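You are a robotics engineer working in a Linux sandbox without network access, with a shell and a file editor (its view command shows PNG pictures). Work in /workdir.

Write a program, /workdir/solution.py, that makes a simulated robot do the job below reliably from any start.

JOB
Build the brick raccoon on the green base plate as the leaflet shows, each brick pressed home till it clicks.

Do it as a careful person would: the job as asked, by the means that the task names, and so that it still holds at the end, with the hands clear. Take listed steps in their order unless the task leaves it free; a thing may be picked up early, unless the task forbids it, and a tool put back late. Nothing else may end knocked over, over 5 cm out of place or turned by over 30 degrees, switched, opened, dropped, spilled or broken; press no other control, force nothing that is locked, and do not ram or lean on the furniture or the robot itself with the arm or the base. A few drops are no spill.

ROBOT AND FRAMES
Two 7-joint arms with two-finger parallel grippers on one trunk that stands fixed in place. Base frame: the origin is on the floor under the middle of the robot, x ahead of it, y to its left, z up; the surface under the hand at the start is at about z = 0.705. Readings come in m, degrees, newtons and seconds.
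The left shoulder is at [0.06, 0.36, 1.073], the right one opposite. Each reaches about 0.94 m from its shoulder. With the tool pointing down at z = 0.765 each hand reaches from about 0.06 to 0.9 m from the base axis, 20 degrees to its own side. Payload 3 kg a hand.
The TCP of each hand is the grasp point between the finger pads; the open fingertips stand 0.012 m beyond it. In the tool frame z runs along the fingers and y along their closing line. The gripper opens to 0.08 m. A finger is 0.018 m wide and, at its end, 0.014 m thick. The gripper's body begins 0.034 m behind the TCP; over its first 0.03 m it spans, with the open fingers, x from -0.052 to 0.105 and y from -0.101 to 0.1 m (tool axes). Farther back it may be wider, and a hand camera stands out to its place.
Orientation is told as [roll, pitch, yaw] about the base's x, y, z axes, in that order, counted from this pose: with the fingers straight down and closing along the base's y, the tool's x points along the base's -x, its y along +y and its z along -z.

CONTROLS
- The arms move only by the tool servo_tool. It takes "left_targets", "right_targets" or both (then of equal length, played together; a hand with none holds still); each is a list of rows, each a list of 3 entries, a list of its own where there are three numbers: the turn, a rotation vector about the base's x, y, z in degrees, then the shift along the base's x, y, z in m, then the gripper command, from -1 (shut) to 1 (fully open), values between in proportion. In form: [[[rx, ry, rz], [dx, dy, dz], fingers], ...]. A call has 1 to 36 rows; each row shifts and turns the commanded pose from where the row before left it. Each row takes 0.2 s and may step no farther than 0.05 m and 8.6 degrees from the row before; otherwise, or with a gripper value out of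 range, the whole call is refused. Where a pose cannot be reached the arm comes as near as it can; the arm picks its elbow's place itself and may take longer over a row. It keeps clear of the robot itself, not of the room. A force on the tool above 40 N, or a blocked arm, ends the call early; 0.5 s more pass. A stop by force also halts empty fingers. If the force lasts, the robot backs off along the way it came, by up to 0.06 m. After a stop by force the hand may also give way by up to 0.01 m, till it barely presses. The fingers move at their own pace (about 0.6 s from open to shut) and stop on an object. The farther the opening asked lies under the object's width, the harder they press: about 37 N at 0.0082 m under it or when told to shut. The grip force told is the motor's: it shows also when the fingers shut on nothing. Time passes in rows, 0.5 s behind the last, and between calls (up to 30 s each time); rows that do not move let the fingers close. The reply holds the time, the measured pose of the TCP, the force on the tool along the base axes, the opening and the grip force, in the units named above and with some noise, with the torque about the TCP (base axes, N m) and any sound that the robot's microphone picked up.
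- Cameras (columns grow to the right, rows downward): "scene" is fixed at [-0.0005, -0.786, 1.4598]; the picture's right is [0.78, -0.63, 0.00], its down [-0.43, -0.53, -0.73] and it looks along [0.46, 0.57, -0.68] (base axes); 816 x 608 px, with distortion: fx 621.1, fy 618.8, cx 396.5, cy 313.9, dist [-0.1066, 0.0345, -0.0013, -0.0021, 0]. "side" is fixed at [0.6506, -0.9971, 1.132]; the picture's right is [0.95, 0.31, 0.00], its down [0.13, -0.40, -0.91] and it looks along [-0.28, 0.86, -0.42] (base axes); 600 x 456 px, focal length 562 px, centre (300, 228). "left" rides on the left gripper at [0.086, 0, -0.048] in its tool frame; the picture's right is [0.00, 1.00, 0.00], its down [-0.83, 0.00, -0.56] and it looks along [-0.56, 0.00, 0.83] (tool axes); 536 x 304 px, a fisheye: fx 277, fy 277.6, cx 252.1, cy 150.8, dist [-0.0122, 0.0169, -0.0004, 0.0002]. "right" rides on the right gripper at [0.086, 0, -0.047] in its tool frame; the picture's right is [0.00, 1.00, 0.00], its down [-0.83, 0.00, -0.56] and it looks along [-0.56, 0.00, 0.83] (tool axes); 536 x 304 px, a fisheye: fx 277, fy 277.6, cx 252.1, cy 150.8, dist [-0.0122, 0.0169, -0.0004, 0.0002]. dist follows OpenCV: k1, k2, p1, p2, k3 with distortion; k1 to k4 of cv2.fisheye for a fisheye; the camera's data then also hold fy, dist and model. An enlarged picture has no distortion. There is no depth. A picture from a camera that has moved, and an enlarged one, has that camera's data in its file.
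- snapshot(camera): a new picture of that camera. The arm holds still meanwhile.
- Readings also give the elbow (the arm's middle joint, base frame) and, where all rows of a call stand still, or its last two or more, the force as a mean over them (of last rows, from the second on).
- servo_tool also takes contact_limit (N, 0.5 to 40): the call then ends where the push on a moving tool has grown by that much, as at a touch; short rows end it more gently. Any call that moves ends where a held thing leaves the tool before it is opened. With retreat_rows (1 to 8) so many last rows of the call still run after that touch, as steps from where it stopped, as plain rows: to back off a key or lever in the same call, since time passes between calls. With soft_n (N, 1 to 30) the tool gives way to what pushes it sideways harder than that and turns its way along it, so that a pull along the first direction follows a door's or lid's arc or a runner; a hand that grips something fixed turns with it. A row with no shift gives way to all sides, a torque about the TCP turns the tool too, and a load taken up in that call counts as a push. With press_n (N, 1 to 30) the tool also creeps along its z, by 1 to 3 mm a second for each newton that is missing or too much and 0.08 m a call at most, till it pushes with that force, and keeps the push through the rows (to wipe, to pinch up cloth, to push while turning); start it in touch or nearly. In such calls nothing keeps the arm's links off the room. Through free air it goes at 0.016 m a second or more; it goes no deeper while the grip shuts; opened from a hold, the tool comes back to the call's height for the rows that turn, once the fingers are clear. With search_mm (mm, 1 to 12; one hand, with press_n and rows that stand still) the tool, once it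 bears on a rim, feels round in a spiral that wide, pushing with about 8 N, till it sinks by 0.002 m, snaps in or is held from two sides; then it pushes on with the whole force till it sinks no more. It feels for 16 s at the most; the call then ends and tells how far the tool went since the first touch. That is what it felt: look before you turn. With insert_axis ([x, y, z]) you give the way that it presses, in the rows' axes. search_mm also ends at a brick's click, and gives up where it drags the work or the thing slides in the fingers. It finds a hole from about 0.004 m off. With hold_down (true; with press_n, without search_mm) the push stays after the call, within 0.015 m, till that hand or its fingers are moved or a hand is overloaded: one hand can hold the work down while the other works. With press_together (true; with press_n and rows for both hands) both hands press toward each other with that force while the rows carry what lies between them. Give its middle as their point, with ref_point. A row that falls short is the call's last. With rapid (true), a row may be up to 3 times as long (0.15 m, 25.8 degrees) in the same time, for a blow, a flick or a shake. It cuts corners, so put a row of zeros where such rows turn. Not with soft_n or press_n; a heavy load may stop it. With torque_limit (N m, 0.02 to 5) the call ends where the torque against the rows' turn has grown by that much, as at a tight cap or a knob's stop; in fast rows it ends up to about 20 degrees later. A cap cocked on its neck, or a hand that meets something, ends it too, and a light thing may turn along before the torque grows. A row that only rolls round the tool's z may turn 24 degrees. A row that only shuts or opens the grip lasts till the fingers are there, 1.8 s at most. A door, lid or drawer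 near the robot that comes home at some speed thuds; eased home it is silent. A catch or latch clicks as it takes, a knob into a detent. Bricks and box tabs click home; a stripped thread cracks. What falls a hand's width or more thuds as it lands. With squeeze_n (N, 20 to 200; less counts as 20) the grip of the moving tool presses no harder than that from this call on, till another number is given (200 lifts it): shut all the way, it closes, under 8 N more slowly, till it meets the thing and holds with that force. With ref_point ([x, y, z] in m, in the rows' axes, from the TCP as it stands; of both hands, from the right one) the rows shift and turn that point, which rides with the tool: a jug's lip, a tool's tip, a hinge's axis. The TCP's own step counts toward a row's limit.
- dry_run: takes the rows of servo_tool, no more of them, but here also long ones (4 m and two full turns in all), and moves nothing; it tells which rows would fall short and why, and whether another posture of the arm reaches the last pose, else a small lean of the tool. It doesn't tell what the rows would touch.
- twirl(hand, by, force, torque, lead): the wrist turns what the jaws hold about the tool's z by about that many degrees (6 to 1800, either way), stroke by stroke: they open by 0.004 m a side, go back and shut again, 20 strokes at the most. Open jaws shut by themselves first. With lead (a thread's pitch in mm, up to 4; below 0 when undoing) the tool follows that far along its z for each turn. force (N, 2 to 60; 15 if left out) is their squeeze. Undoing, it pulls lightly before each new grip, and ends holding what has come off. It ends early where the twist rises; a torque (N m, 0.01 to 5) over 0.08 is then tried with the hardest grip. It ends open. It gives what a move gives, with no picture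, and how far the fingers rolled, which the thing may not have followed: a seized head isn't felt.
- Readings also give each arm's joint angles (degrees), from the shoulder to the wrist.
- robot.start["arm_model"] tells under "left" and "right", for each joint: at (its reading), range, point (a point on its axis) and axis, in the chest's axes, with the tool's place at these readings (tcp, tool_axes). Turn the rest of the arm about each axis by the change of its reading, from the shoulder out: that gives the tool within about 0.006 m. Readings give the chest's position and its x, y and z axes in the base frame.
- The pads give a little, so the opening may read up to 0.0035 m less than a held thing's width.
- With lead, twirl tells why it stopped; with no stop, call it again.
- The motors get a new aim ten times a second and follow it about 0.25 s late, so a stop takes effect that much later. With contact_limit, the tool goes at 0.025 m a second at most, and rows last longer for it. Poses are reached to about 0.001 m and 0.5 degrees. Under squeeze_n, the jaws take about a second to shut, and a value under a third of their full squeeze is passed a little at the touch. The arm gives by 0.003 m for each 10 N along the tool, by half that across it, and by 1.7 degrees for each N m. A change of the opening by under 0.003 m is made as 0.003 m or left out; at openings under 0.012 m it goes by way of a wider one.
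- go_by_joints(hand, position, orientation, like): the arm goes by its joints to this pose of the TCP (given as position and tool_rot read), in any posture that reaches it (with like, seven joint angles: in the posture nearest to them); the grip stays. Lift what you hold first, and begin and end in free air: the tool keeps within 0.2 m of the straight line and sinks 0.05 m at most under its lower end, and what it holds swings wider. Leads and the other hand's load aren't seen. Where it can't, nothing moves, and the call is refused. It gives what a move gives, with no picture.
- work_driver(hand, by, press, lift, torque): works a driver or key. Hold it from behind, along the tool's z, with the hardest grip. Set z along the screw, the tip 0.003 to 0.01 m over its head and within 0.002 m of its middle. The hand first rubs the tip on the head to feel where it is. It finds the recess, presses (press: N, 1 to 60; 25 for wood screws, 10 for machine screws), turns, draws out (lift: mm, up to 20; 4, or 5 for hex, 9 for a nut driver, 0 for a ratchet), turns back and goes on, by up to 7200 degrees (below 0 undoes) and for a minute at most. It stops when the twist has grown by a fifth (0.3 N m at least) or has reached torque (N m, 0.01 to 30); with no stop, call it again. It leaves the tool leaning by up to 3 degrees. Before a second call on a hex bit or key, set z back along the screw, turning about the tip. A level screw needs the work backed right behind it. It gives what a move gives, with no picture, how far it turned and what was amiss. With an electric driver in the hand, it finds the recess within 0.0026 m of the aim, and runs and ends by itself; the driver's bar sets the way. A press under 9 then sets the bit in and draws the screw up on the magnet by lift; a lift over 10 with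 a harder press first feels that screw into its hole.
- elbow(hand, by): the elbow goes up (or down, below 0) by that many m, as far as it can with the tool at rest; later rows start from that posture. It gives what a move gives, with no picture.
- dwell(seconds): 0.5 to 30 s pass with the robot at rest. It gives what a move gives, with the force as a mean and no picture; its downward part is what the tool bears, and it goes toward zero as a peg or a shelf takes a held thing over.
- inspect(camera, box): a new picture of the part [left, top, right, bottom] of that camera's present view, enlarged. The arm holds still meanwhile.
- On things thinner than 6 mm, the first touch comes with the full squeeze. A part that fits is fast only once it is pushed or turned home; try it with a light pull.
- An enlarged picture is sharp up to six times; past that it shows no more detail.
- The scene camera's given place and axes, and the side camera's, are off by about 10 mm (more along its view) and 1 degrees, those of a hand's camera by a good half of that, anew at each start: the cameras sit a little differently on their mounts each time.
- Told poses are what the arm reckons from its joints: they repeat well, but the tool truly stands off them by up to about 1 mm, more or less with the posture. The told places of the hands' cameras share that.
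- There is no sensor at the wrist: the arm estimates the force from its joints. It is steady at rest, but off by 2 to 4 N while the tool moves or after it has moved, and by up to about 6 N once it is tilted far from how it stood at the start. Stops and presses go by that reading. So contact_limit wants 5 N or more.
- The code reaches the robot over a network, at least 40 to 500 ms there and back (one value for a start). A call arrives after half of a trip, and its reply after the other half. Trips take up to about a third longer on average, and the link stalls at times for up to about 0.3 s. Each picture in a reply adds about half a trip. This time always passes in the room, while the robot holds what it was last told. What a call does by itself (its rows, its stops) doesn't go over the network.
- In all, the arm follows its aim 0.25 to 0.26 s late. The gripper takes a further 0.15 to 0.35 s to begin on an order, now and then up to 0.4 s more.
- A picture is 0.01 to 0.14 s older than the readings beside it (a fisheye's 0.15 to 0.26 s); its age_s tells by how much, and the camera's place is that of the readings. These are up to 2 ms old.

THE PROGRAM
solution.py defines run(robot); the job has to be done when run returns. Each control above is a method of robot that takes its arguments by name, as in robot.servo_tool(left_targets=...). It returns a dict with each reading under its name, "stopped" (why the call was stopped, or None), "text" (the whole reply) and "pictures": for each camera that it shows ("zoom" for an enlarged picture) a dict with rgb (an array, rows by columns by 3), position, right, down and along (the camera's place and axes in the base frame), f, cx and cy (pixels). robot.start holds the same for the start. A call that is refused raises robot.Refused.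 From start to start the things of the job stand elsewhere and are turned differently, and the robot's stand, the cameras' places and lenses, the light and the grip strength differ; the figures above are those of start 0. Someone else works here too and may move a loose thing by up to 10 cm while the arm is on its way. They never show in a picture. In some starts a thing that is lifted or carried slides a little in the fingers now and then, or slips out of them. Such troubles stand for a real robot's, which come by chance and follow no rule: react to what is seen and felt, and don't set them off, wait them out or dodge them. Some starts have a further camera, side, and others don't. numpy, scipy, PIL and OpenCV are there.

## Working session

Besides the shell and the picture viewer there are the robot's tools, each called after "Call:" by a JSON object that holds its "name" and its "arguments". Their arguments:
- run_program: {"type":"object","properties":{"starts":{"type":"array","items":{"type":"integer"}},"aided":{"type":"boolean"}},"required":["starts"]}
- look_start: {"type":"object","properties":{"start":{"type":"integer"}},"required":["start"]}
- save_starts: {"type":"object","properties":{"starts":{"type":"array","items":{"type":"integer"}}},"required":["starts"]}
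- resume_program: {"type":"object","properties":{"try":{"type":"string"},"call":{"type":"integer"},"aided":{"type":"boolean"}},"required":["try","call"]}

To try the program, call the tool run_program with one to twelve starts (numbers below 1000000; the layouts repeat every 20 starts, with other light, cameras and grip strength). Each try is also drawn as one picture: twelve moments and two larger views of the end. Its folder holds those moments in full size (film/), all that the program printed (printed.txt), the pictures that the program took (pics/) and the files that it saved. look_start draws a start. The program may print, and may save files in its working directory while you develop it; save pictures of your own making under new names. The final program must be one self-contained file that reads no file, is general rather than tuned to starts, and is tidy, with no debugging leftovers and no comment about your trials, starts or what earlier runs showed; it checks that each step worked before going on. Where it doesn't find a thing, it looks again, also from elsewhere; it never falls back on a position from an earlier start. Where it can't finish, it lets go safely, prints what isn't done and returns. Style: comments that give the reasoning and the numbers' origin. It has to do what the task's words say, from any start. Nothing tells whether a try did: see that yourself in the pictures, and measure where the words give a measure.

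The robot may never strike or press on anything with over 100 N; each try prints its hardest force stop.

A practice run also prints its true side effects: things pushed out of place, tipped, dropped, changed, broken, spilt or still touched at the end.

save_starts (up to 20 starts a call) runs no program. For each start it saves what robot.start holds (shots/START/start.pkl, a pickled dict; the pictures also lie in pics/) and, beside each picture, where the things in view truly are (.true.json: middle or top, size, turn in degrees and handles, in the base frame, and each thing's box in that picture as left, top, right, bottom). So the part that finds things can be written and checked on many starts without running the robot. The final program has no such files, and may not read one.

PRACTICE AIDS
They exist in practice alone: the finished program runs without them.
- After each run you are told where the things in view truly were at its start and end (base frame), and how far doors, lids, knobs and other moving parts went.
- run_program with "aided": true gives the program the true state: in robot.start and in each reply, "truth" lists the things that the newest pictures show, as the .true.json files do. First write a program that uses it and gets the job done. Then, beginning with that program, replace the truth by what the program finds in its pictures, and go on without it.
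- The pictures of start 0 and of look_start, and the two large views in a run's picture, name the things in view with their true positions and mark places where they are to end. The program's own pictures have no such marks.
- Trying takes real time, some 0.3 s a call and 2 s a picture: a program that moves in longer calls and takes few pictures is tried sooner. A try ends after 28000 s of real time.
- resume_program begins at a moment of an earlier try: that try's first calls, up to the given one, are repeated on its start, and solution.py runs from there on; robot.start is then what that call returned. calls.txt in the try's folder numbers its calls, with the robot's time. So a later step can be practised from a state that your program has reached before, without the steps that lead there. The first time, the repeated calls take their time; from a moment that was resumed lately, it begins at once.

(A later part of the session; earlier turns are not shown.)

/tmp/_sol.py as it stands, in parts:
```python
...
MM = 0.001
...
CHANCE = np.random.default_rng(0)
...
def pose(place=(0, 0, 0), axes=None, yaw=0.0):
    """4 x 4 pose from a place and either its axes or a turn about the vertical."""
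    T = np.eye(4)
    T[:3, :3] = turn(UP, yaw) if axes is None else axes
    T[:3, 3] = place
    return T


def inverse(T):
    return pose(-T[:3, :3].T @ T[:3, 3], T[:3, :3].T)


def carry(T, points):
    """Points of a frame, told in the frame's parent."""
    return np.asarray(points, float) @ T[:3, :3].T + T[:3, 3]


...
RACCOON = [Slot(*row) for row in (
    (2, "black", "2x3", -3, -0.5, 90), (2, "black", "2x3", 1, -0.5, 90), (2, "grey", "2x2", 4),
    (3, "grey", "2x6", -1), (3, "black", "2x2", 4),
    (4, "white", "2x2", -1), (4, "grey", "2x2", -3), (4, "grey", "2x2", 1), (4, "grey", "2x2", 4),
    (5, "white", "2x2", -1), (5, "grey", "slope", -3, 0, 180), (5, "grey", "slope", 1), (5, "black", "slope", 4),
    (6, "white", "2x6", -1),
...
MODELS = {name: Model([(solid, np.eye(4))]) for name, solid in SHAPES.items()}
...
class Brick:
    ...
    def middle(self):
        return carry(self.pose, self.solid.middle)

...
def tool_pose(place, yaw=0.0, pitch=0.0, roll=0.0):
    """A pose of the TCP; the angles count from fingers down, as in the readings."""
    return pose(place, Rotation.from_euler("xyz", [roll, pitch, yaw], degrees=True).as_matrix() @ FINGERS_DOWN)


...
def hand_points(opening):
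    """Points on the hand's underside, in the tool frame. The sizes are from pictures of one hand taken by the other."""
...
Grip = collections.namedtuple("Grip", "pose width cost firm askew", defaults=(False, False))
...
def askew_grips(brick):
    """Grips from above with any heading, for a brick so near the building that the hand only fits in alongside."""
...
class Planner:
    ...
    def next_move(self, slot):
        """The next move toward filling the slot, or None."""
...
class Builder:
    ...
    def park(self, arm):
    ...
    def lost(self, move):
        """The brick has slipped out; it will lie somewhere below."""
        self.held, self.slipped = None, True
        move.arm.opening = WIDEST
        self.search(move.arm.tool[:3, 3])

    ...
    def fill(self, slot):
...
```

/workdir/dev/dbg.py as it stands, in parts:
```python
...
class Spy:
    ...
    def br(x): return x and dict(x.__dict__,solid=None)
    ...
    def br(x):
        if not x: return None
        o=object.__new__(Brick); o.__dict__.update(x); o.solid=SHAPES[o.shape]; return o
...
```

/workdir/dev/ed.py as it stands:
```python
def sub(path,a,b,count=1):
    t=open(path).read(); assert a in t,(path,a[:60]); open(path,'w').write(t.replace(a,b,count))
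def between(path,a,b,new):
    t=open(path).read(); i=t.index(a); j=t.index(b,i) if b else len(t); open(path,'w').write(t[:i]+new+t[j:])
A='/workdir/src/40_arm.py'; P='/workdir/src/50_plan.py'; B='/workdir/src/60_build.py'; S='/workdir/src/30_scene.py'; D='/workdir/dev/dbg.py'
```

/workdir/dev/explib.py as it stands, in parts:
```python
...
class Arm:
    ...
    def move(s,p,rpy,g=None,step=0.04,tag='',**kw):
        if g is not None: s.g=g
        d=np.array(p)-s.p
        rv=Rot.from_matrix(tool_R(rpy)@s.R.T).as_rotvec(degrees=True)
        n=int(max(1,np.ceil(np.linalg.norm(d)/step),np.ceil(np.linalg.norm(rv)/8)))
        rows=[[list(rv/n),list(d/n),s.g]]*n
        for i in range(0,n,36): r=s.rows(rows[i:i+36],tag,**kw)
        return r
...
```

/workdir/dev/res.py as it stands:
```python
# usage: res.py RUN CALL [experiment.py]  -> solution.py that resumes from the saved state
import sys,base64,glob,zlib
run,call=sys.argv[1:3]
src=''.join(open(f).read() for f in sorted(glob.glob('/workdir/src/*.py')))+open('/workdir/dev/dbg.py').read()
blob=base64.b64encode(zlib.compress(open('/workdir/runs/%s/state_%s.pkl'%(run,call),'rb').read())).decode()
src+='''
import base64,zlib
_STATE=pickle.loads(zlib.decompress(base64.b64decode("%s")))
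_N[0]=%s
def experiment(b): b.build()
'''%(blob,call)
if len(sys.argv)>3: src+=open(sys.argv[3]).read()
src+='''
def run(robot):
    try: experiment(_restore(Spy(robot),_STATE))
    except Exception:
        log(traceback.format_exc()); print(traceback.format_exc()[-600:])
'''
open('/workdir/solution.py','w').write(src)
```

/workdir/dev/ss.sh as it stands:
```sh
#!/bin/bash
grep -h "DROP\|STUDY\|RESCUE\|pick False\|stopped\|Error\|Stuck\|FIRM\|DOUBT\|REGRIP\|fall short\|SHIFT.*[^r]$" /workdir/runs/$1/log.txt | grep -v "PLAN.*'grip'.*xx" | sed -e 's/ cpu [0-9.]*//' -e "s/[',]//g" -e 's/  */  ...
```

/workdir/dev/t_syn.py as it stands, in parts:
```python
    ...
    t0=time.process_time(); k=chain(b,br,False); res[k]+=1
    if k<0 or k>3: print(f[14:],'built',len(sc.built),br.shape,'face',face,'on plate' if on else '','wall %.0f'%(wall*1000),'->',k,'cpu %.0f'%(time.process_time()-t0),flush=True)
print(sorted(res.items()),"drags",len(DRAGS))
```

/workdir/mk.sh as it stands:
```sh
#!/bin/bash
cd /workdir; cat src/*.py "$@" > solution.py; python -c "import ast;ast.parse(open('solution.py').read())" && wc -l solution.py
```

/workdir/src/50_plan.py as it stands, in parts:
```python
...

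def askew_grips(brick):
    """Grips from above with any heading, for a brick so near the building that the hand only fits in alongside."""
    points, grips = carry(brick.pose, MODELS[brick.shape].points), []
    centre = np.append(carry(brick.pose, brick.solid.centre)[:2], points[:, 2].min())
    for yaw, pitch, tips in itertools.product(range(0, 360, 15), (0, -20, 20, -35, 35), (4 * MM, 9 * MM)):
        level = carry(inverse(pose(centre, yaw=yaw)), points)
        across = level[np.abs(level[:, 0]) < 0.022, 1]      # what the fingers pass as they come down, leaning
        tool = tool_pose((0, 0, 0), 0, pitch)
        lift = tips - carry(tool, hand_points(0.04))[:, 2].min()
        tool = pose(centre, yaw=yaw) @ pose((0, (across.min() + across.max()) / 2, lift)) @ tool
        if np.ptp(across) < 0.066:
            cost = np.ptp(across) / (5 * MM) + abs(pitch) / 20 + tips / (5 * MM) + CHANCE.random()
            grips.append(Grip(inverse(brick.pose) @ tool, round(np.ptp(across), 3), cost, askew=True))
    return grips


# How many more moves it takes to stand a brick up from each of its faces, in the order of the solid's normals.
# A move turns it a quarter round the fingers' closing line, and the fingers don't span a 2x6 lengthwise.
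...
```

```bash
cd /workdir && python - <<'E'
import sys; sys.path.insert(0,'dev')
from ed import *
between(P,'def askew_grips(brick):','# How many more moves it takes','''def askew_grips(brick):
    """Grips from above with any heading, for a brick so near the building that the hand only fits in alongside."""
    points, grips = carry(brick.pose, MODELS[brick.shape].points), []
    centre = np.append(carry(brick.pose, brick.solid.centre)[:2], points[:, 2].min())
    for yaw, pitch, offset in itertools.product(range(0, 360, 10), (0, -25, 25, -44, 44), (0, -6 * MM, 6 * MM)):
        frame, tool = pose(centre, yaw=yaw) @ pose((offset, 0, 0)), tool_pose((0, 0, 0), 0, pitch)
        level = carry(inverse(frame), points)
        across = level[np.abs(level[:, 0]) < 0.022, 1]      # what the fingers pass as they come down, leaning
        lift = 4 * MM - carry(tool, hand_points(0.04))[:, 2].min()
        tool = frame @ pose((0, (across.min() + across.max()) / 2, lift)) @ tool
        if np.ptp(across) < 0.066:
            cost = np.ptp(across) / (5 * MM) + abs(pitch) / 20 + abs(offset) / (3 * MM) + CHANCE.random()
            grips.append(Grip(inverse(brick.pose) @ tool, round(np.ptp(across), 3), cost, askew=True))
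    return grips


''')
sub('dev/t_syn.py',"'wall %.0f'%(wall*1000),","'wall %.0f'%(wall*1000),'dx %.0f'%((br.middle-sc.plate[:3,3])[0]*1000),'x %.2f'%br.middle[0],")
E
cd dev; (timeout 550 python t_syn.py 1 plate 40 > /tmp/a.txt 2>&1 &) ; timeout 550 python t_syn.py 2 near 60; sleep 5; cat /tmp/a.txt
```

```text
028_start123/state_192.pkl built 7 2x2 face 2 on plate wall 19 dx 68 x 0.76 -> -1 cpu 0
028_start137/state_292.pkl built 12 slope face 4 on plate wall 22 dx 35 x 0.64 -> -1 cpu 0
[(-1, 2), (1, 24), (2, 32), (3, 2)] drags 3
028_start135/state_406.pkl built 16 2x2 face 2 on plate wall 12 dx 37 x 0.56 -> -1 cpu 0
028_start124/state_430.pkl built 18 slope face 6 on plate wall 27 dx 43 x 0.71 -> -1 cpu 0
028_start135/state_424.pkl built 17 2x6 face 5 on plate wall 29 dx 60 x 0.58 -> -1 cpu 1
028_start124/state_348.pkl built 15 2x2 face 0 on plate wall 17 dx 31 x 0.70 -> -1 cpu 0
028_start122/state_318.pkl built 12 slope face 0 on plate wall 15 dx 23 x 0.61 -> -1 cpu 0
[(-1, 5), (1, 19), (2, 15), (3, 1)] drags 5
```

```bash
cd /workdir && cat dev/e_two.py; python dev/res.py 038_start209 493 dev/e_two.py; wc -l solution.py
```

```text
def experiment(b):
    for slot in RACCOON[len(b.scene.built):][:2]: b.fill(slot)
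    b.park(b.active)
2269 solution.py
```

Call:
{"name": "resume_program", "arguments": {"try": "038_start209", "call": 493}}

```text
start 209: the program ran to its end; ended at 1559 s after 109 calls; force stops 0; side effects: none; picture: runs/039_start209/film.png
truly, at the start (base frame, m): green base plate middle [0.679, 0.081, 0.71], turned -11.0 degrees; black two-by-three brick middle [0.74, -0.203, 0.722], turned -91.0 degrees; black two-by-three brick middle [0.688, -0.346, 0.722], turned -65.0 degrees; grey two-by-two brick middle [0.679, 0.321, 0.722], turned 87.0 degrees; grey two-by-six brick middle [0.719, -0.127, 0.722], turned 0.0 degrees; black two-by-two brick middle [0.677, 0.448, 0.722], turned -148.0 degrees; grey two-by-two brick middle [0.727, 0.542, 0.717], turned -76.0 degrees; white two-by-two brick middle [0.752, -0.348, 0.722], turned 123.0 degrees; grey two-by-two brick middle [0.604, -0.042, 0.717], turned 1.0 degrees; grey two-by-two brick middle [0.715, -0.043, 0.717], turned 46.0 degrees; grey two-by-two sloped brick middle [0.614, 0.451, 0.722], turned 90.0 degrees; white two-by-two brick middle [0.553, 0.041, 0.717], turned 106.0 degrees; grey two-by-two sloped brick middle [0.538, -0.296, 0.717], turned 90.0 degrees; black two-by-two sloped brick middle [0.693, -0.269, 0.722], turned 158.0 degrees; white two-by-six brick middle [0.743, 0.304, 0.722], turned 80.0 degrees; black two-by-two brick middle [0.547, -0.016, 0.717], turned -90.0 degrees
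truly, at the end (base frame, m): green base plate middle [0.683, 0.081, 0.71], turned -11.0 degrees; black two-by-three brick middle [0.732, 0.079, 0.723], turned 79.0 degrees; black two-by-three brick middle [0.669, 0.092, 0.723], turned -101.0 degrees; grey two-by-two brick middle [0.621, 0.093, 0.761], turned -101.0 degrees; grey two-by-six brick middle [0.719, -0.127, 0.722], turned 0.0 degrees; black two-by-two brick middle [0.677, 0.448, 0.722], turned -148.0 degrees; grey two-by-two brick middle [0.727, 0.542, 0.717], turned -76.0 degrees; white two-by-two brick middle [0.699, 0.078, 0.781], turned -11.0 degrees; grey two-by-two brick middle [0.73, 0.072, 0.762], turned 79.0 degrees; grey two-by-two brick middle [0.621, 0.093, 0.723], turned -11.0 degrees; grey two-by-two sloped brick middle [0.668, 0.084, 0.781], turned 169.0 degrees; white two-by-two brick middle [0.699, 0.078, 0.762], turned -11.0 degrees; grey two-by-two sloped brick middle [0.731, 0.072, 0.781], turned -11.0 degrees; black two-by-two sloped brick middle [0.621, 0.093, 0.781], turned 169.0 degrees; white two-by-six brick middle [0.743, 0.304, 0.722], turned 80.0 degrees; black two-by-two brick middle [0.621, 0.093, 0.742], turned -11.0 degrees
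```

```bash
cd /workdir && dev/ss.sh 039_start209 220; grep "PLAN\|pick\|PRESS" runs/039_start209/log.txt | cut -c1-200; cat runs/039_start209/printed.txt
```

```text
[493 0s] RESCUE None
[502 1282s] STUDY [0.705 0.158 0.713] [(grey slope 0.79 [0.7048 0.1582 0.7131] down [0.65 0.0 0.76] STRAY)] missing []
[502 1282s] RESCUE None
[519 1328s] STUDY [0.651 0.292 0.719] [(grey slope 0.73 [0.6482 0.2885 0.7183] down [0.64 0.0 0.77] STRAY)] missing []
[519 1328s] RESCUE (left w32/41 p0 r0 tw34 p-0 r0 tw82 down [0.64 -0.0 0.77] [0.659 0.297 0.726] cost 49.9)
[536 1376s] STUDY [0.654 0.294 0.719] [(grey slope 0.74 [0.6544 0.2951 0.7179] down [0.66 0.0 0.75] STRAY)] missing []
[536 1376s] RESCUE (left w32/41 p49 r-0 tw-98 p-40 r0 tw52 down [0.77 -0.0 -0.64] [0.654 0.292 0.736] cost 22.6)
[554 1436s] STUDY [0.661 0.292 0.72 ] [(grey slope 0.77 [0.6576 0.2897 0.7197] down [-0.0 -0.0 -1.0] stands)] missing []
[579 1499s] pick False w 0.0408
[493 0s] PLAN step 5: grey slope at stud +1 -> ('left', 'grey', 'slope', '(0.7097 0.1540 0.7203 y-40.2)', 'grip', [-5.1, 0.1, 3.6], 'open 52', 'cost 112.2', 'SHIFT (0.6555 0.2882 0.7256 y-40.2)') cpu 
[502 1282s] PLAN step 5: grey slope at stud +1 -> ('left', 'grey', 'slope', '(0.7096 0.1541 0.7204 y-39.9)', 'grip', [-5.1, 0.1, 3.6], 'open 52', 'cost 112.4', 'SHIFT (0.6555 0.2881 0.7256 y-39.9)') c
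[506 1298s]   pick True w 0.0356
[519 1328s] PLAN step 5: grey slope at stud +1 -> ('left', 'grey', 'slope', '(0.6540 0.2865 0.7256 y-18.1)', 'grip', [-8.9, 0.0, 5.0], 'open 41', 'cost 49.9', 'SHIFT (0.6593 0.2972 0.7258 y30.0)') cpu
[522 1341s]   pick True w 0.0317
[536 1376s] PLAN step 5: grey slope at stud +1 -> ('left', 'grey', 'slope', '(0.6599 0.2982 0.7251 y30.2)', 'grip', [-16.0, 0.0, 9.6], 'open 41', 'cost 22.6', 'SHIFT (0.6536 0.2922 0.7356 y0.0)') cpu 
[540 1395s]   pick True w 0.0312
[554 1436s] PLAN step 5: grey slope at stud +1 -> ('left', 'grey', 'slope', '(0.6576 0.2897 0.7101 y1.1)', 'grip', [0.0, 0.0, 19.5], 'open 41', 'cost 0.6', 'slot') cpu 0.0
[557 1448s]   pick True w 0.0309
[568 1471s]   PRESS True taken slope at (-0.1 0.2) 2.4|7 2.1|9 0.3|9 -0.5|10 -0.5|2 drift (0.4 0.5)
[571 1474s] PLAN step 5: black slope at stud +4 -> ('right', 'black', 'slope', '(0.6926 -0.2682 0.7101 y157.8)', 'grip', [0.0, 0.0, 19.5], 'open 41', 'cost 0.3', 'slot') cpu 0.0
[574 1487s] PLAN step 5: black slope at stud +4 -> ('right', 'black', 'slope', '(0.6923 -0.2689 0.7099 y157.6)', 'grip', [0.0, 0.0, 19.5], 'open 41', 'cost 0.3', 'slot') cpu 0.0
[579 1499s]   pick False w 0.0408
[579 1499s] PLAN step 5: black slope at stud +4 -> ('right', 'black', 'slope', '(0.6923 -0.2689 0.7099 y157.6)', 'grip', [0.0, 0.0, 19.5], 'open 41', 'cost 0.3', 'slot') cpu 0.0
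[583 1511s] PLAN step 5: black slope at stud +4 -> ('right', 'black', 'slope', '(0.7406 -0.3054 0.7100 y151.0)', 'grip', [0.0, 0.0, 19.5], 'open 41', 'cost 0.3', 'slot') cpu 0.0
[585 1523s] PLAN step 5: black slope at stud +4 -> ('right', 'black', 'slope', '(0.7405 -0.3049 0.7099 y151.8)', 'grip', [0.0, 0.0, 19.5], 'open 41', 'cost 0.3', 'slot') cpu 0.0
[588 1531s]   pick True w 0.0309
[598 1548s]   PRESS True taken slope at (-0.1 -0.4) 3.0|6 2.7|10 0.5|9 0.0|12 -0.2|1 drift (0.9 0.1)
```

```bash
cd /workdir && grep -n "DROP\|PLAN\|pick" runs/038_start202/log.txt | cut -c1-170 | head -8; cat > dev/e_lost.py <<'E'
def experiment(b):
    for a in b.arms: a.reply=b.link.start; a.aim=a.tool; a.opening=0.06
    sc=b.scene; slot=RACCOON[len(sc.built)]; move=b.planner.next_move(slot); sc.loose.remove(move.brick); b.active=move.arm
    b.lost(move)
    for slot in RACCOON[len(b.scene.built):][:2]: b.fill(slot)
    b.park(b.active)
E
python dev/res.py 038_start202 73 dev/e_lost.py
```

```text
13:[38 68s] PLAN step 2: black 2x3 at stud -3 -> ('right', 'black', '2x3', '(0.4748 -0.0878 0.7049 y175.8)', 'grip', [0.0, 0.0, 19.5], 'open 41', 'cost 0.1', 'slot') cpu 
15:[40 104s] PLAN step 2: black 2x3 at stud -3 -> ('right', 'black', '2x3', '(0.4748 -0.0887 0.7046 y175.9)', 'grip', [0.0, 0.0, 19.5], 'open 41', 'cost 0.1', 'slot') cpu
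16:[43 112s]   pick True w 0.0308
29:[73 149s] PLAN step 2: black 2x3 at stud +1 -> ('right', 'black', '2x3', '(0.5818 -0.3016 0.7098 y2.7)', 'grip', [0.0, 0.0, 19.5], 'open 41', 'cost 0.0', 'slot') cpu 0
31:[75 153s] PLAN step 2: black 2x3 at stud +1 -> ('right', 'black', '2x3', '(0.5825 -0.3019 0.7095 y2.8)', 'grip', [0.0, 0.0, 19.5], 'open 41', 'cost 0.0', 'slot') cpu 0
32:[78 161s]   pick True w 0.0308
33:[80 167s] DROP step 2: black 2x3 at stud +1 share 0.62 tilt 0 [ 0.58  -0.128  0.758]
38:[82 170s] PLAN step 2: black 2x3 at stud +1 -> ('right', 'black', '2x3', '(0.5649 -0.1208 0.7051 y98.2)', 'grip', [0.0, 0.0, 27.8], 'open 41', 'cost 3.0', 'SHIFT (0.47
```

Call:
{"name": "resume_program", "arguments": {"try": "038_start202", "call": 80}}

```text
start 202: the program ran to its end; ended at 298 s after 65 calls; force stops 0; side effects: none; picture: runs/040_start202/film.png
truly, at the start (base frame, m): green base plate middle [0.581, -0.023, 0.71], turned -100.0 degrees; black two-by-three brick middle [0.582, -0.302, 0.722], turned -177.0 degrees; black two-by-three brick middle [0.475, -0.088, 0.717], turned 176.0 degrees; grey two-by-two brick middle [0.529, 0.271, 0.722], turned 87.0 degrees; grey two-by-six brick middle [0.461, -0.214, 0.722], turned 89.0 degrees; black two-by-two brick middle [0.433, 0.484, 0.717], turned 154.0 degrees; grey two-by-two brick middle [0.413, 0.069, 0.717], turned 54.0 degrees; white two-by-two brick middle [0.455, -0.314, 0.722], turned 27.0 degrees; grey two-by-two brick middle [0.605, -0.192, 0.722], turned 39.0 degrees; grey two-by-two brick middle [0.388, -0.037, 0.717], turned 89.0 degrees; grey two-by-two sloped brick middle [0.579, 0.409, 0.722], turned -22.0 degrees; white two-by-two brick middle [0.527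, 0.21, 0.722], turned 89.0 degrees; grey two-by-two sloped brick middle [0.476, -0.478, 0.717], turned -108.0 degrees; black two-by-two sloped brick middle [0.523, -0.309, 0.722], turned 94.0 degrees; white two-by-six brick middle [0.592, 0.241, 0.722], turned -89.0 degrees; black two-by-two brick middle [0.576, -0.42, 0.722], turned 0.0 degrees
truly, at the end (base frame, m): green base plate middle [0.581, -0.022, 0.71], turned -100.0 degrees; black two-by-three brick middle [0.571, -0.037, 0.723], turned 170.0 degrees; black two-by-three brick middle [0.582, 0.026, 0.723], turned -10.0 degrees; grey two-by-two brick middle [0.529, 0.271, 0.722], turned 87.0 degrees; grey two-by-six brick middle [0.461, -0.214, 0.722], turned 89.0 degrees; black two-by-two brick middle [0.433, 0.484, 0.717], turned 154.0 degrees; grey two-by-two brick middle [0.413, 0.069, 0.717], turned 54.0 degrees; white two-by-two brick middle [0.455, -0.314, 0.722], turned 27.0 degrees; grey two-by-two brick middle [0.605, -0.192, 0.722], turned 39.0 degrees; grey two-by-two brick middle [0.388, -0.037, 0.717], turned 89.0 degrees; grey two-by-two sloped brick middle [0.579, 0.409, 0.722], turned -22.0 degrees; white two-by-two brick middle [0.527, 0.21, 0.722], turned 89.0 degrees; grey two-by-two sloped brick middle [0.476, -0.478, 0.717], turned -108.0 degrees; black two-by-two sloped brick middle [0.523, -0.309, 0.722], turned 94.0 degrees; white two-by-six brick middle [0.592, 0.241, 0.722], turned -89.0 degrees; black two-by-two brick middle [0.576, -0.42, 0.722], turned 0.0 degrees
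```

```bash
cd /workdir && dev/ss.sh 040_start202 220; cat runs/040_start202/printed.txt; cat src/20_vision.py src/22_search.py; awk 'length>120{print FILENAME":"FNR": "length}' src/*.py | wc -l
```

```text
[83 193s] STUDY [ 0.565 -0.121 0.715] [(black 2x3 0.81 [0.5644 -0.1232 0.7253] down [0.18 -0.02 -0.98] STRAY)] missing []
[83 193s] RESCUE (right w32/41 p11 r1 tw27 p0 r0 tw-52 down [0.0 -0.0 -1.0] [0.607 -0.292 0.71] cost 5.3)
[100 235s] STUDY [ 0.607 -0.292 0.72 ] [(black 2x3 0.87 [0.6065 -0.2917 0.7196] down [-0.0 -0.0 -1.0] stands)] missing []


def camera_pose(picture):
    """The camera's pose as told with a picture, its rounded axes made square again."""
    u, _, vt = np.linalg.svd(np.array([picture["right"], picture["down"], picture["along"]], float).T)
    return pose(picture["position"], u @ vt)


class View:
    """An enlarged (so undistorted) picture with the pose of its camera."""

    def __init__(self, picture, correction=None):
        self.told = camera_pose(picture)
        self.pose = self.told if correction is None else self.told @ correction
        self.f = picture["f"]
        self.centre = np.array([picture["cx"], picture["cy"]]) - 0.5    # pixel middles are whole numbers
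        self.rgb = picture["rgb"].astype(np.float32)

    @property
    def eye(self):
        return self.pose[:3, 3]

    def project(self, points):
        q = (np.asarray(points) - self.eye) @ self.pose[:3, :3]
        return self.centre + self.f * q[..., :2] / np.maximum(q[..., 2:], 1e-3)

    def on_level(self, pixels, z):
        """Where the pixels' rays meet the level plane at height z."""
        q = (np.asarray(pixels, float) - self.centre) / self.f
        rays = np.concatenate([q, np.ones_like(q[..., :1])], -1) @ self.pose[:3, :3].T
        return self.eye + rays * (z - self.eye[2]) / np.minimum(rays[..., 2:], -0.05)

    def pixel_size(self, point):
        return max((point - self.eye) @ self.pose[:3, 2], 0.02) / self.f

    def shows(self, pixels, margin=0):
        size = np.array(self.rgb.shape[1::-1])
        return ((pixels >= margin) & (pixels <= size - 1 - margin)).all(-1)

    def sample(self, image, pixels):
        """Values of an image of this view at any array of pixels."""
        grid = np.ascontiguousarray(pixels, np.float32)
        flat = grid.reshape(len(grid), -1, 2)
        values = cv2.remap(image, flat, None, cv2.INTER_LINEAR, borderMode=cv2.BORDER_REPLICATE)
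        return values.reshape(grid.shape[:-1] + image.shape[2:])

    def coarse(self, factor):
        """The same view with pixels so many times as large."""
        small = object.__new__(View)
        small.__dict__.update(self.__dict__)
        side = int(round(len(self.rgb) / max(factor, 1.0)))
        scale = side / len(self.rgb)
        small.rgb = cv2.resize(self.rgb, (side, side), interpolation=cv2.INTER_AREA)
        small.f, small.centre = self.f * scale, (self.centre + 0.5) * scale - 0.5
        return small


class Model:
    """Solids that are fixed to each other, as points on their edges and on the rims of their stud holes."""

    def __init__(self, parts, spacing=2.5 * MM, rim_points=12):
        self.parts = parts
        rows = []
        for index, (solid, T) in enumerate(parts):
            R = T[:3, :3]
            for i, j, face_a, face_b in solid.edges:
                start, along = solid.corners[i], solid.corners[j] - solid.corners[i]
                n = max(1, int(norm(along) / spacing))
                faces = R @ solid.normals[face_a], R @ solid.normals[face_b]
                rows += [(carry(T, start + along * (k + 1) / (n + 1)), R @ unit(along), *faces, index, -1)
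                         for k in range(n)]
            for number, stud in enumerate(solid.studs):
                for a in np.arange(rim_points) * 2 * np.pi / rim_points:
                    point = stud + HOLE_RADIUS * np.array([np.cos(a), np.sin(a), 0])
                    rows.append((carry(T, point), R @ (-np.sin(a), np.cos(a), 0), R[:, 2], R[:, 2], index, number))
        columns = [np.array(column) for column in zip(*rows)]
        buried = np.zeros(len(rows), bool)
        for index, (solid, T) in enumerate(parts):
            buried |= (solid.outside(carry(inverse(T), columns[0])) < -0.5 * MM) & (columns[4] != index)
        self.points, self.tangents, self.face_a, self.face_b, self.part, self.stud = (c[~buried] for c in columns)
        # A face seen under less than 7 degrees has its edges too near together to tell apart; a hole takes 17.
        self.least_slant = np.where(self.stud < 0, 0.12, 0.3)
        self.hull = np.vstack([carry(T, solid.hull) for solid, T in parts])
        self.middle = (self.hull.min(0) + self.hull.max(0)) / 2

    def seen(self, T, view, blockers=()):
        """Indices of the points that the view shows with the model at pose T."""
        eye = carry(inverse(T), view.eye)
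        sight = unit(eye - self.points)
        facing = np.maximum((sight * self.face_a).sum(1), (sight * self.face_b).sum(1)) > self.least_slant
        keep = np.flatnonzero(facing & view.shows(view.project(carry(T, self.points)), 4))
        others = [(solid, inverse(T) @ place, 1.0 * MM) for solid, place in blockers]
        for solid, place, margin in [(s, p, -0.05 * MM) for s, p in self.parts] + others:
            back = inverse(place)
            lifted = self.points[keep] + 0.3 * MM * sight[keep]
            keep = keep[~solid.hides(carry(back, lifted), carry(back, eye), margin)]
        return keep

    def trace(self, T, view, keep):
        """Places, pixels and picture normals of these points; on a hole's rim the normal points outward."""
        points = carry(T, self.points[keep])
        pixels = view.project(points)
        along = unit(view.project(points + 0.2 * MM * self.tangents[keep] @ T[:3, :3].T) - pixels)
        return points, pixels, np.stack([-along[:, 1], along[:, 0]], 1)


MODELS = {name: Model([(solid, np.eye(4))]) for name, solid in SHAPES.items()}


def edge_profiles(view, pixels, normals, holes, half, length):
    """How edge-like the picture is (0 to 1) at each pixel's step along the normals, from -half to half.

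    Each profile is a mean over `length` pixels along the edge, which lifts black-on-black edges out of the
    grain. The contrast is taken against the root of the brightness, as the grain grows that way too.
    """
    across = np.arange(-half - 2, half + 3)[None, :, None, None] * normals[:, None, None]
    tangents = np.stack([normals[:, 1], -normals[:, 0]], 1) * np.where(holes, 0.45, 1.0)[:, None]
    along = np.linspace(-length / 2, length / 2, 7)[None, None, :, None] * tangents[:, None, None]
    line = view.sample(view.rgb, pixels[:, None, None] + across + along).mean(2)
    slope = (2 * (line[:, 3:-1] - line[:, 1:-3]) + line[:, 4:] - line[:, :-4]) / 3
    contrast = np.where(holes[:, None], slope.mean(2).clip(0), np.sqrt((slope ** 2).mean(2)))
    return contrast / np.sqrt(line[:, 2:-2].mean(2) + 8)


def strongest_edges(profiles):
    """The three highest peaks of each profile: their offsets in pixels and their strengths (0 to 1)."""
    before, middle, after = profiles[:, :-2], profiles[:, 1:-1], profiles[:, 2:]
    peaks = np.where((middle > before) & (middle >= after), middle, 0)
    shift = 0.5 * (after - before) / np.maximum(2 * middle - before - after, 1e-6)
    offsets = np.arange(middle.shape[1]) - middle.shape[1] // 2 + shift.clip(-0.5, 0.5)
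    best = np.argsort(-peaks, 1)[:, :3]
    height = np.take_along_axis(peaks, best, 1)
    return np.take_along_axis(offsets, best, 1), height ** 2 / (height ** 2 + EDGE_CONTRAST ** 2)


EDGE_CONTRAST = 0.8     # about three times what the grain alone gives in edge_profiles


class Fit:
    """A model's pose after fitting, with how well the pictures bear each point out (0 to 1)."""

    def __init__(self, model, T, index, support):
        self.pose, self.support = T, support
        self.part, self.stud = model.part[index], model.stud[index]
        self.quality = float(support.mean()) if len(support) else 0.0

    def of(self, chosen):
        return float(self.support[chosen].mean()) if chosen.any() else 0.0


def fit_model(model, start, views, freedom, axes=np.eye(3), reach=1.5 * MM, blockers=()):
    """Move the model from `start` till its edges lie on those of the pictures.

    freedom: how far it may be off along (m) and about (degrees) the given axes. Each point is drawn to
    the edges near it, in a window that narrows from `reach` to about a pixel.
    """
    spread = np.concatenate([freedom[:3], np.radians(freedom[3:])])
    pivot, total, T = carry(start, model.middle), np.zeros(6), start
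    index, support = np.zeros(0, int), np.zeros(0)
    for window in (reach, reach / 2, reach / 4, 0):
        blocks = []
        for view in views:
            size = view.pixel_size(pivot)
            if window and window < size:
                continue
            view = view.coarse(window / size / 5)
            size = view.pixel_size(pivot)
            keep = model.seen(T, view, blockers)
            if len(keep) < 8:
                continue
            points, pixels, normals = model.trace(T, view, keep)
            half = int(max(window, 0.5 * MM) / size) + 3
            profiles = edge_profiles(view, pixels, normals, model.stud[keep] >= 0, half, max(2.5 * MM / size, 4))
            offsets, strengths = strongest_edges(profiles)
            moves = [np.tile(a, (len(points), 1)) for a in axes.T] + [np.cross(a, points - pivot) for a in axes.T]
            slopes = np.stack([((view.project(points + 1e-5 * m) - pixels) * normals).sum(1) / 1e-5 for m in moves], 1)
            blocks.append((keep, offsets * size, strengths, slopes * size, np.full(len(keep), max(size, 0.15 * MM))))
        if not blocks:
            continue
        index, offsets, strengths, slopes, grain = (np.concatenate(b) for b in zip(*blocks))
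        step = np.zeros(6)
        for share in (0.7, 0.6, 0.5, 0.4, 0.3, 0.25):
            width = np.maximum(window * share, grain)[:, None]
            pull = strengths * np.exp(-0.5 * ((offsets - (slopes @ step)[:, None]) / width) ** 2)
            target = (pull ** 2 * offsets).sum(1) / np.maximum((pull ** 2).sum(1), 1e-12)
            # Neighbouring points err together, so each counts for a ninth of a measurement.
            weight = pull.max(1) / (3 * grain) ** 2
            normal = slopes.T @ (slopes * weight[:, None]) + np.diag(spread ** -2.0)
            step = np.linalg.solve(normal, slopes.T @ (weight * target) - total / spread ** 2)
        total = total + step
        R = cv2.Rodrigues(axes @ total[3:])[0]
        T = pose(pivot + axes @ total[:3] - R @ pivot, R) @ start
        miss = (offsets - (slopes @ step)[:, None]) / np.maximum(1.2 * grain, 0.3 * MM)[:, None]
        support = (strengths * np.exp(-0.5 * miss ** 2)).max(1)
    return Fit(model, T, index, support)


class EdgeMaps:
    """A view at a coarse scale, as maps of edge strength (0 to 1) by direction, for trying many poses."""

    BINS = 16

    def __init__(self, view, point, size=0.7 * MM):
        self.view = view.coarse(size / view.pixel_size(point))
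        image = cv2.GaussianBlur(self.view.rgb, (0, 0), 0.7)
        gain = 1 / np.sqrt(image.mean(2, keepdims=True) + 8)
        gx, gy = (cv2.Sobel(image, cv2.CV_32F, a, 1 - a) * gain / 3 for a in (1, 0))
        lines, rims = [], []
        for a in np.arange(self.BINS) * 2 * np.pi / self.BINS:
            across, along = gx * np.cos(a) + gy * np.sin(a), gy * np.cos(a) - gx * np.sin(a)
            stray = np.sqrt((along ** 2).mean(2))
            lines.append(np.sqrt((across ** 2).mean(2)) - stray)
            rims.append(across.mean(2) - stray)
        maps = np.array(lines + rims, np.float32).clip(0) ** 2
        maps = maps / (maps + EDGE_CONTRAST ** 2)
        self.maps = np.array([0.5 * (m + cv2.dilate(m, np.ones((3, 3)))) for m in maps])
        self.maps[:, [0, -1], :] = self.maps[:, :, [0, -1]] = 0.3

    @classmethod
    def layer(cls, down, right, holes):
        """Which map goes with an edge's normal in the picture."""
        return np.round(np.arctan2(down, right) * cls.BINS / (2 * np.pi)).astype(int) % cls.BINS + cls.BINS * holes

    def rate(self, model, T, shifts, blockers=()):
        """Mean edge strength on the model at pose T moved by each of the shifts."""
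        view, side = self.view, self.maps.shape[1]
        keep = model.seen(T, view, blockers)
        if len(keep) < 12:
            return np.zeros(len(shifts))
        keep = keep[::1 + len(keep) // 300]
        points, _, normals = model.trace(T, view, keep)
        bins = self.layer(normals[:, 1], normals[:, 0], model.stud[keep] >= 0)
        R = view.pose[:3, :3]
        q = ((points - view.eye) @ R).T.astype(np.float32)[:, None, :] + (shifts @ R).T.astype(np.float32)[:, :, None]
        u, v = ((q[k] / q[2] * view.f + view.centre[k] + 0.5).astype(np.int32).clip(0, side - 1) for k in (0, 1))
        return self.maps.ravel()[(bins * side + v) * side + u].mean(1)

    def best(self, model, starts, shifts, count=1, blockers=()):
        """The best shift of each start; of those, the `count` best as (rating, pose)."""
        found = []
        for T in starts:
            ratings = self.rate(model, T, shifts, blockers)
            found.append((float(ratings.max()), pose(shifts[ratings.argmax()]) @ T))
        return sorted(found, key=lambda item: -item[0])[:count]


def lattice(x, y, z=0.0, step=1.5 * MM):
    """Shifts on a grid that reaches so far each way along the three axes."""
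    ticks = [np.arange(-round(r / step), round(r / step) + 1) * step for r in (x, y, z)]
    return np.array(list(itertools.product(*ticks)))


def spun(T, degrees, axis=UP, about=None):
    """The pose T turned about an axis through its origin or through the given point."""
    about = T[:3, 3] if about is None else about
    R = turn(axis, degrees)
    return pose(about - R @ about, R) @ T


def green_patches(view):
    """Outlines of the patches in the plate's green, largest first; gaps up to 20 mm are bridged."""
    r, g, b = cv2.GaussianBlur(view.rgb, (0, 0), 1.5).transpose(2, 0, 1) + 4
    mask = ((g > 1.35 * r) & (g > 1.2 * b)).astype(np.uint8)
    mask = cv2.morphologyEx(mask, cv2.MORPH_OPEN, np.ones((3, 3)))
    outlines = cv2.findContours(mask, cv2.RETR_EXTERNAL, cv2.CHAIN_APPROX_NONE)[0]
    return [o[:, 0].astype(float) for o in sorted(outlines, key=cv2.contourArea, reverse=True) if len(o) > 60]


def box_round(points):
    """Middle, length, width and heading of the smallest level rectangle round the points."""
    (x, y), (a, b), angle = cv2.minAreaRect((points[:, :2] / MM).astype(np.float32))
    return np.array([x, y]) * MM, max(a, b) * MM, min(a, b) * MM, angle + (90 if b > a else 0)


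def find_bare_plate(view, table):
    """The empty plate in one view, whose camera may still be off by 15 mm; None if it isn't there."""
    model = MODELS["plate"]
    for outline in green_patches(view)[:3]:
        middle, length, width, heading = box_round(view.on_level(outline, table + PLATE_HEIGHT))
        scale = 16 * PITCH / (length + width - 3 * MM)     # the studs and the rim widen the patch a little
        if not (0.8 < scale < 1.25 and 1.3 < length / width < 2.0):
            continue
        top = view.eye + scale * (np.append(middle, table + PLATE_HEIGHT) - view.eye)
        start = pose(top - PLATE_HEIGHT * UP, yaw=heading)
        starts = [spun(start, a) for a in (-3, -1.5, 0, 1.5, 3)]
        sight = unit(top - view.eye)
        shifts = np.vstack([lattice(6 * MM, 6 * MM) + sight * d * MM for d in (-9, -6, -3, 0, 3, 6, 9)])
        start = EdgeMaps(view, top).best(model, starts, shifts)[0][1]
        fit = fit_model(model, start, [view], [0.01, 0.01, 0.01, 1.5, 1.5, 3], reach=2 * MM)
        if fit.quality > 0.5:
            return fit
    return None


def solve_mount(views, plates):
    """The camera's true seat on the hand: the one with which all views put the plate in one place.

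    Returns the correction of the told camera pose, the plate's pose and the remaining miss.
    """
    marks = np.array([(x, y, PLATE_HEIGHT) for x in (-0.04, 0.04) for y in (-0.04, 0.04)])
    plates = [T if T[:3, 0] @ plates[0][:3, 0] > 0 else T @ pose(yaw=180) for T in plates]
    seen = [carry(inverse(view.pose) @ T, marks) for view, T in zip(views, plates)]

    def unpack(x):
        return pose(x[:3], cv2.Rodrigues(x[3:6])[0]), pose(x[6:9], yaw=np.degrees(x[9]))

    def misses(x):
        correction, plate = unpack(x)
        gaps = [carry(view.told @ correction, points) - carry(plate, marks) for view, points in zip(views, seen)]
        return np.concatenate([np.ravel(gaps) / (0.3 * MM), x[:3] / (8 * MM), x[3:6] / np.radians(1)])

    first = np.concatenate([np.zeros(6), plates[0][:3, 3], [np.radians(yaw_of(plates[0]))]])
    result = least_squares(misses, first, loss="soft_l1", x_scale=1e-3)
    return (*unpack(result.x), float(np.sqrt(np.mean(result.fun[:-6] ** 2))) * 0.3 * MM)
44
```

```bash
cd /workdir && awk 'length>120{print FILENAME":"FNR": "$0}' src/*.py | sed 's#src/##'; python -m pyflakes --version; ./mk.sh; python - <<'E'
import ast,re,collections
t=open('/workdir/solution.py').read(); tree=ast.parse(t)
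names=[n.name for n in ast.walk(tree) if isinstance(n,(ast.FunctionDef,ast.ClassDef))]+[x.id for n in tree.body if isinstance(n,ast.Assign) for x in n.targets if isinstance(x,ast.Name)]
names+=[n.attr for n in ast.walk(tree) if isinstance(n,ast.Attribute) and isinstance(n.ctx,ast.Store)]
print([n for n in set(names) if len(re.findall(r'\b'+n+r'\b',t))<2])
for f in ast.walk(tree):
    if isinstance(f,ast.FunctionDef):
        st={n.id for n in ast.walk(f) if isinstance(n,ast.Name) and isinstance(n.ctx,ast.Store)}|{a.arg for a in f.args.args}
        ld={n.id for n in ast.walk(f) if isinstance(n,ast.Name) and isinstance(n.ctx,ast.Load)}
        u=st-ld-{'_','self'}
        if u: print(f.name,u)
E
```

```text
24_bricks.py:33:         small = [cv2.resize(a.astype(np.float32), (32, 32), interpolation=cv2.INTER_AREA) for a in (image * known, known)]
24_bricks.py:46:         top = carry(T, top[(apart > STUD_RADIUS + MM) & (apart < 0.7 * PITCH) & (top[:, 0] < solid.studs[:, 0].max() + 7 * MM)])
24_bricks.py:87:         return any((np.abs(carry(inverse(a.pose), b.middle) - a.solid.middle) < a.solid.high - a.solid.middle + 4 * MM).all()
24_bricks.py:116:     fit = fit_model(MODELS[shape], start, [view], [3 * MM, 3 * MM, 0.7 * MM, 0.3, 0.3, 4], reach=2 * MM, blockers=blockers)
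24_bricks.py:137:     neutral = cv2.morphologyEx(colours.neutral.astype(np.uint8), cv2.MORPH_CLOSE, np.ones((int(3 * MM / size) | 1,) * 2))
24_bricks.py:154:         guesses = [(other.shape, other.pose) for other in known if silhouette(view, other.solid, other.pose)[row, column]]
24_bricks.py:155:         weighed = [weigh(colours, *guess, blockers) for guess in guesses + guess_bricks(maps, seed, floor_at, span, blockers)]
26_table.py:72:             result |= cv2.blur(view.sample((mask & free).astype(np.float32), pixels) * view.shows(pixels), (3, 3)) > share
30_scene.py:71:         self.clutter = np.array([(x, y, 0, CELL / 2, CELL / 2, self.table + CLUTTER_HEIGHT) for x, y, _ in cells]).reshape(-1, 6)
30_scene.py:109:             bricks = [AllRound(sights, point, known, colour).find(shape, self.table) for colour, shape in self.missing()]
30_scene.py:114:             brick.stray = np.abs(carry(brick.pose, brick.solid.corners[brick.solid.corners[:, 2] < MM])[:, 2] - floor).max() > 2 * MM
30_scene.py:124:         places = carry(self.plate, [(x, 0, 0) for x in (-0.05, 0.0, 0.05)] + list(itertools.product((-0.045, 0.045), (-0.04, 0.04), [0])))
30_scene.py:152:             points[:, axis], points[:, 1 - axis] = sign * (half[axis] + outward), np.linspace(-0.85, 0.85, 15) * half[1 - axis]
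30_scene.py:175:         for _, start in EdgeMaps(view, carry(self.plate, self.model.middle)).best(self.model, starts, shifts, 2 + 3 * wide, blockers):
30_scene.py:176:             fit = fit_model(self.model, start, [view], [4 * MM, 4 * MM, MM, 0.3, 0.3, 3], reach=2 * MM, blockers=blockers)
40_arm.py:165:                                     orientation=self.reply[self.side + "_tool_rot"], like=[-21, -27, 0, 149, 0, 58, -21])
50_plan.py:88: MOVES_LEFT = {"2x2": (0, 1, 2, 1, 1, 1), "2x3": (0, 1, 2, 1, 1, 1), "2x6": (0, 1, 2, 1, 2, 2), "slope": (0, 2, 2, 2, 1, 1, 1)}
50_plan.py:173:             room, opening = max((min(gap, clearance(carry(tool, hand_points(grip.width + 2 * gap)), near)), grip.width + 2 * gap)
50_plan.py:200:         return cheapest(seating for move in self.holds(brick, boxes, FIRM_GRIPS[brick.shape]) for seating in self.seatings(move, slot, boxes))
50_plan.py:229:                 move = cheapest(m.to(there.pose, c + abs(yaw) / 180 + len(tried) / 4) for m, c in zip(moves, costs) if c is not None)
50_plan.py:255:         return cheapest(self.holds(there, boxes, turning_grips(brick.shape, face) if there.stray else FIRM_GRIPS[brick.shape]))
50_plan.py:272:             goal = pose(spot + (way.height + lift) * UP, yaw=yaw) @ tool_pose((0, 0, 0), 0, way.pitch) @ inverse(move.grip.pose)
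50_plan.py:307:         pairs = [(brick, other) for brick in bricks for other in self.others(brick) if norm(other.middle - brick.middle) < 0.11]
50_plan.py:325:         directs = [move for move in (self.direct(brick, slot, scene.boxes(self.others(brick))) for brick in bricks) if move]
50_plan.py:329:             if norm(brick.middle - scene.plate[:3, 3]) < 0.2 and any(self.holds(brick, now)) and not any(self.holds(brick, grown)):
50_plan.py:330:                 move = cheapest(move for move in directs if move.brick is brick) or self.free_up([brick], self.stays_handy)
50_plan.py:334:         move = min(directs, key=lambda move: move.cost + 10 * min(norm(move.brick.middle - scene.plate[:3, 3]), 0.25), default=None)
50_plan.py:355:             tools = [[plate @ slot.pose @ pose(yaw=-yaw_of(slot.pose) + half) @ GRIPS["2x2"][0].pose for half in (0, 180)]
50_plan.py:357:             return sum(min(self.strain(arm, tool, carry(tool, hand_points(0.04))) + 10 * (not arm.reaches(tool)) for tool in pair)
50_plan.py:382:                     lacking.append(np.where(level_gaps(hand, group) < beside, group[:, 5] + over - hand[:, 2:], 0).max(initial=0))
50_plan.py:386:             ways.append((heights.max() + 0.002 * len(way), [pose(np.append(T[:2, 3], z), T[:3, :3]) for T, z in zip(way, heights)]))
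60_build.py:24:     found = EdgeMaps(view, arm.tool[:3, 3], 0.45 * MM).best(model, starts, lattice(12 * MM, 0, 10 * MM, MM) @ axes.T, 3, blockers)
60_build.py:106:             self.travel(arm, self.lifted_clear(tool, np.vstack([self.scene.boxes(), self.scene.clutter])), WIDEST, rest=2)
60_build.py:177:         """Look at a point from all round for the missing bricks, and for a brick there that may not stand as thought."""
60_build.py:205:                     if (self.slipped or brick.quality < 0.75 or scene.missing()) and not any(map(brick.overlaps, before)):
60_build.py:223:         self.travel(arm, self.lifted_clear(pose(0.09 * UP) @ brick.pose @ move.grip.pose, scene.boxes()), move.opening, rest=2)
60_build.py:225:         seen, _ = scene.notice(colours, arm.fingers(), lambda points: np.linalg.norm(points - brick.middle, axis=-1) < 0.075)
60_build.py:246:             fit = self.scene.track(colours, self.in_the_way(arm)) or self.scene.track(colours, self.in_the_way(arm), wide=True)
60_build.py:257:         """The pads give, so the opening reads up to 3.5 mm less than the brick's width; they may also miss its studs."""
60_build.py:266:         height = carry(brick.pose, brick.solid.hull)[:, 2].max() + 0.01 - carry(tool, hand_points(move.opening))[:, 2].min()
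60_build.py:268:         there = self.travel(arm, pose(height * upward / upward[2]) @ tool, move.opening) and arm.go(tool, contact_limit=9)
60_build.py:401:                 nudge = next((shift for shift in NUDGES if all(norm(shift - miss) > 0.45 * MM for miss in missed)), NUDGES[0])
60_build.py:436:             if clicked or not going or not -SEATED < gap < 5.5 * MM or force > min(HARDEST, idle + 10 + STUD_FORCE * studs):
60_build.py:441:             _, gap, clicked = push(depth, tool @ self.held.pose @ pose(axes=turn((0, 1, 0), 4)) @ inverse(self.held.pose))
2171 solution.py
['run', '__str__']
find_clutter {'result'}
python3.13: No module named pyflakes
```

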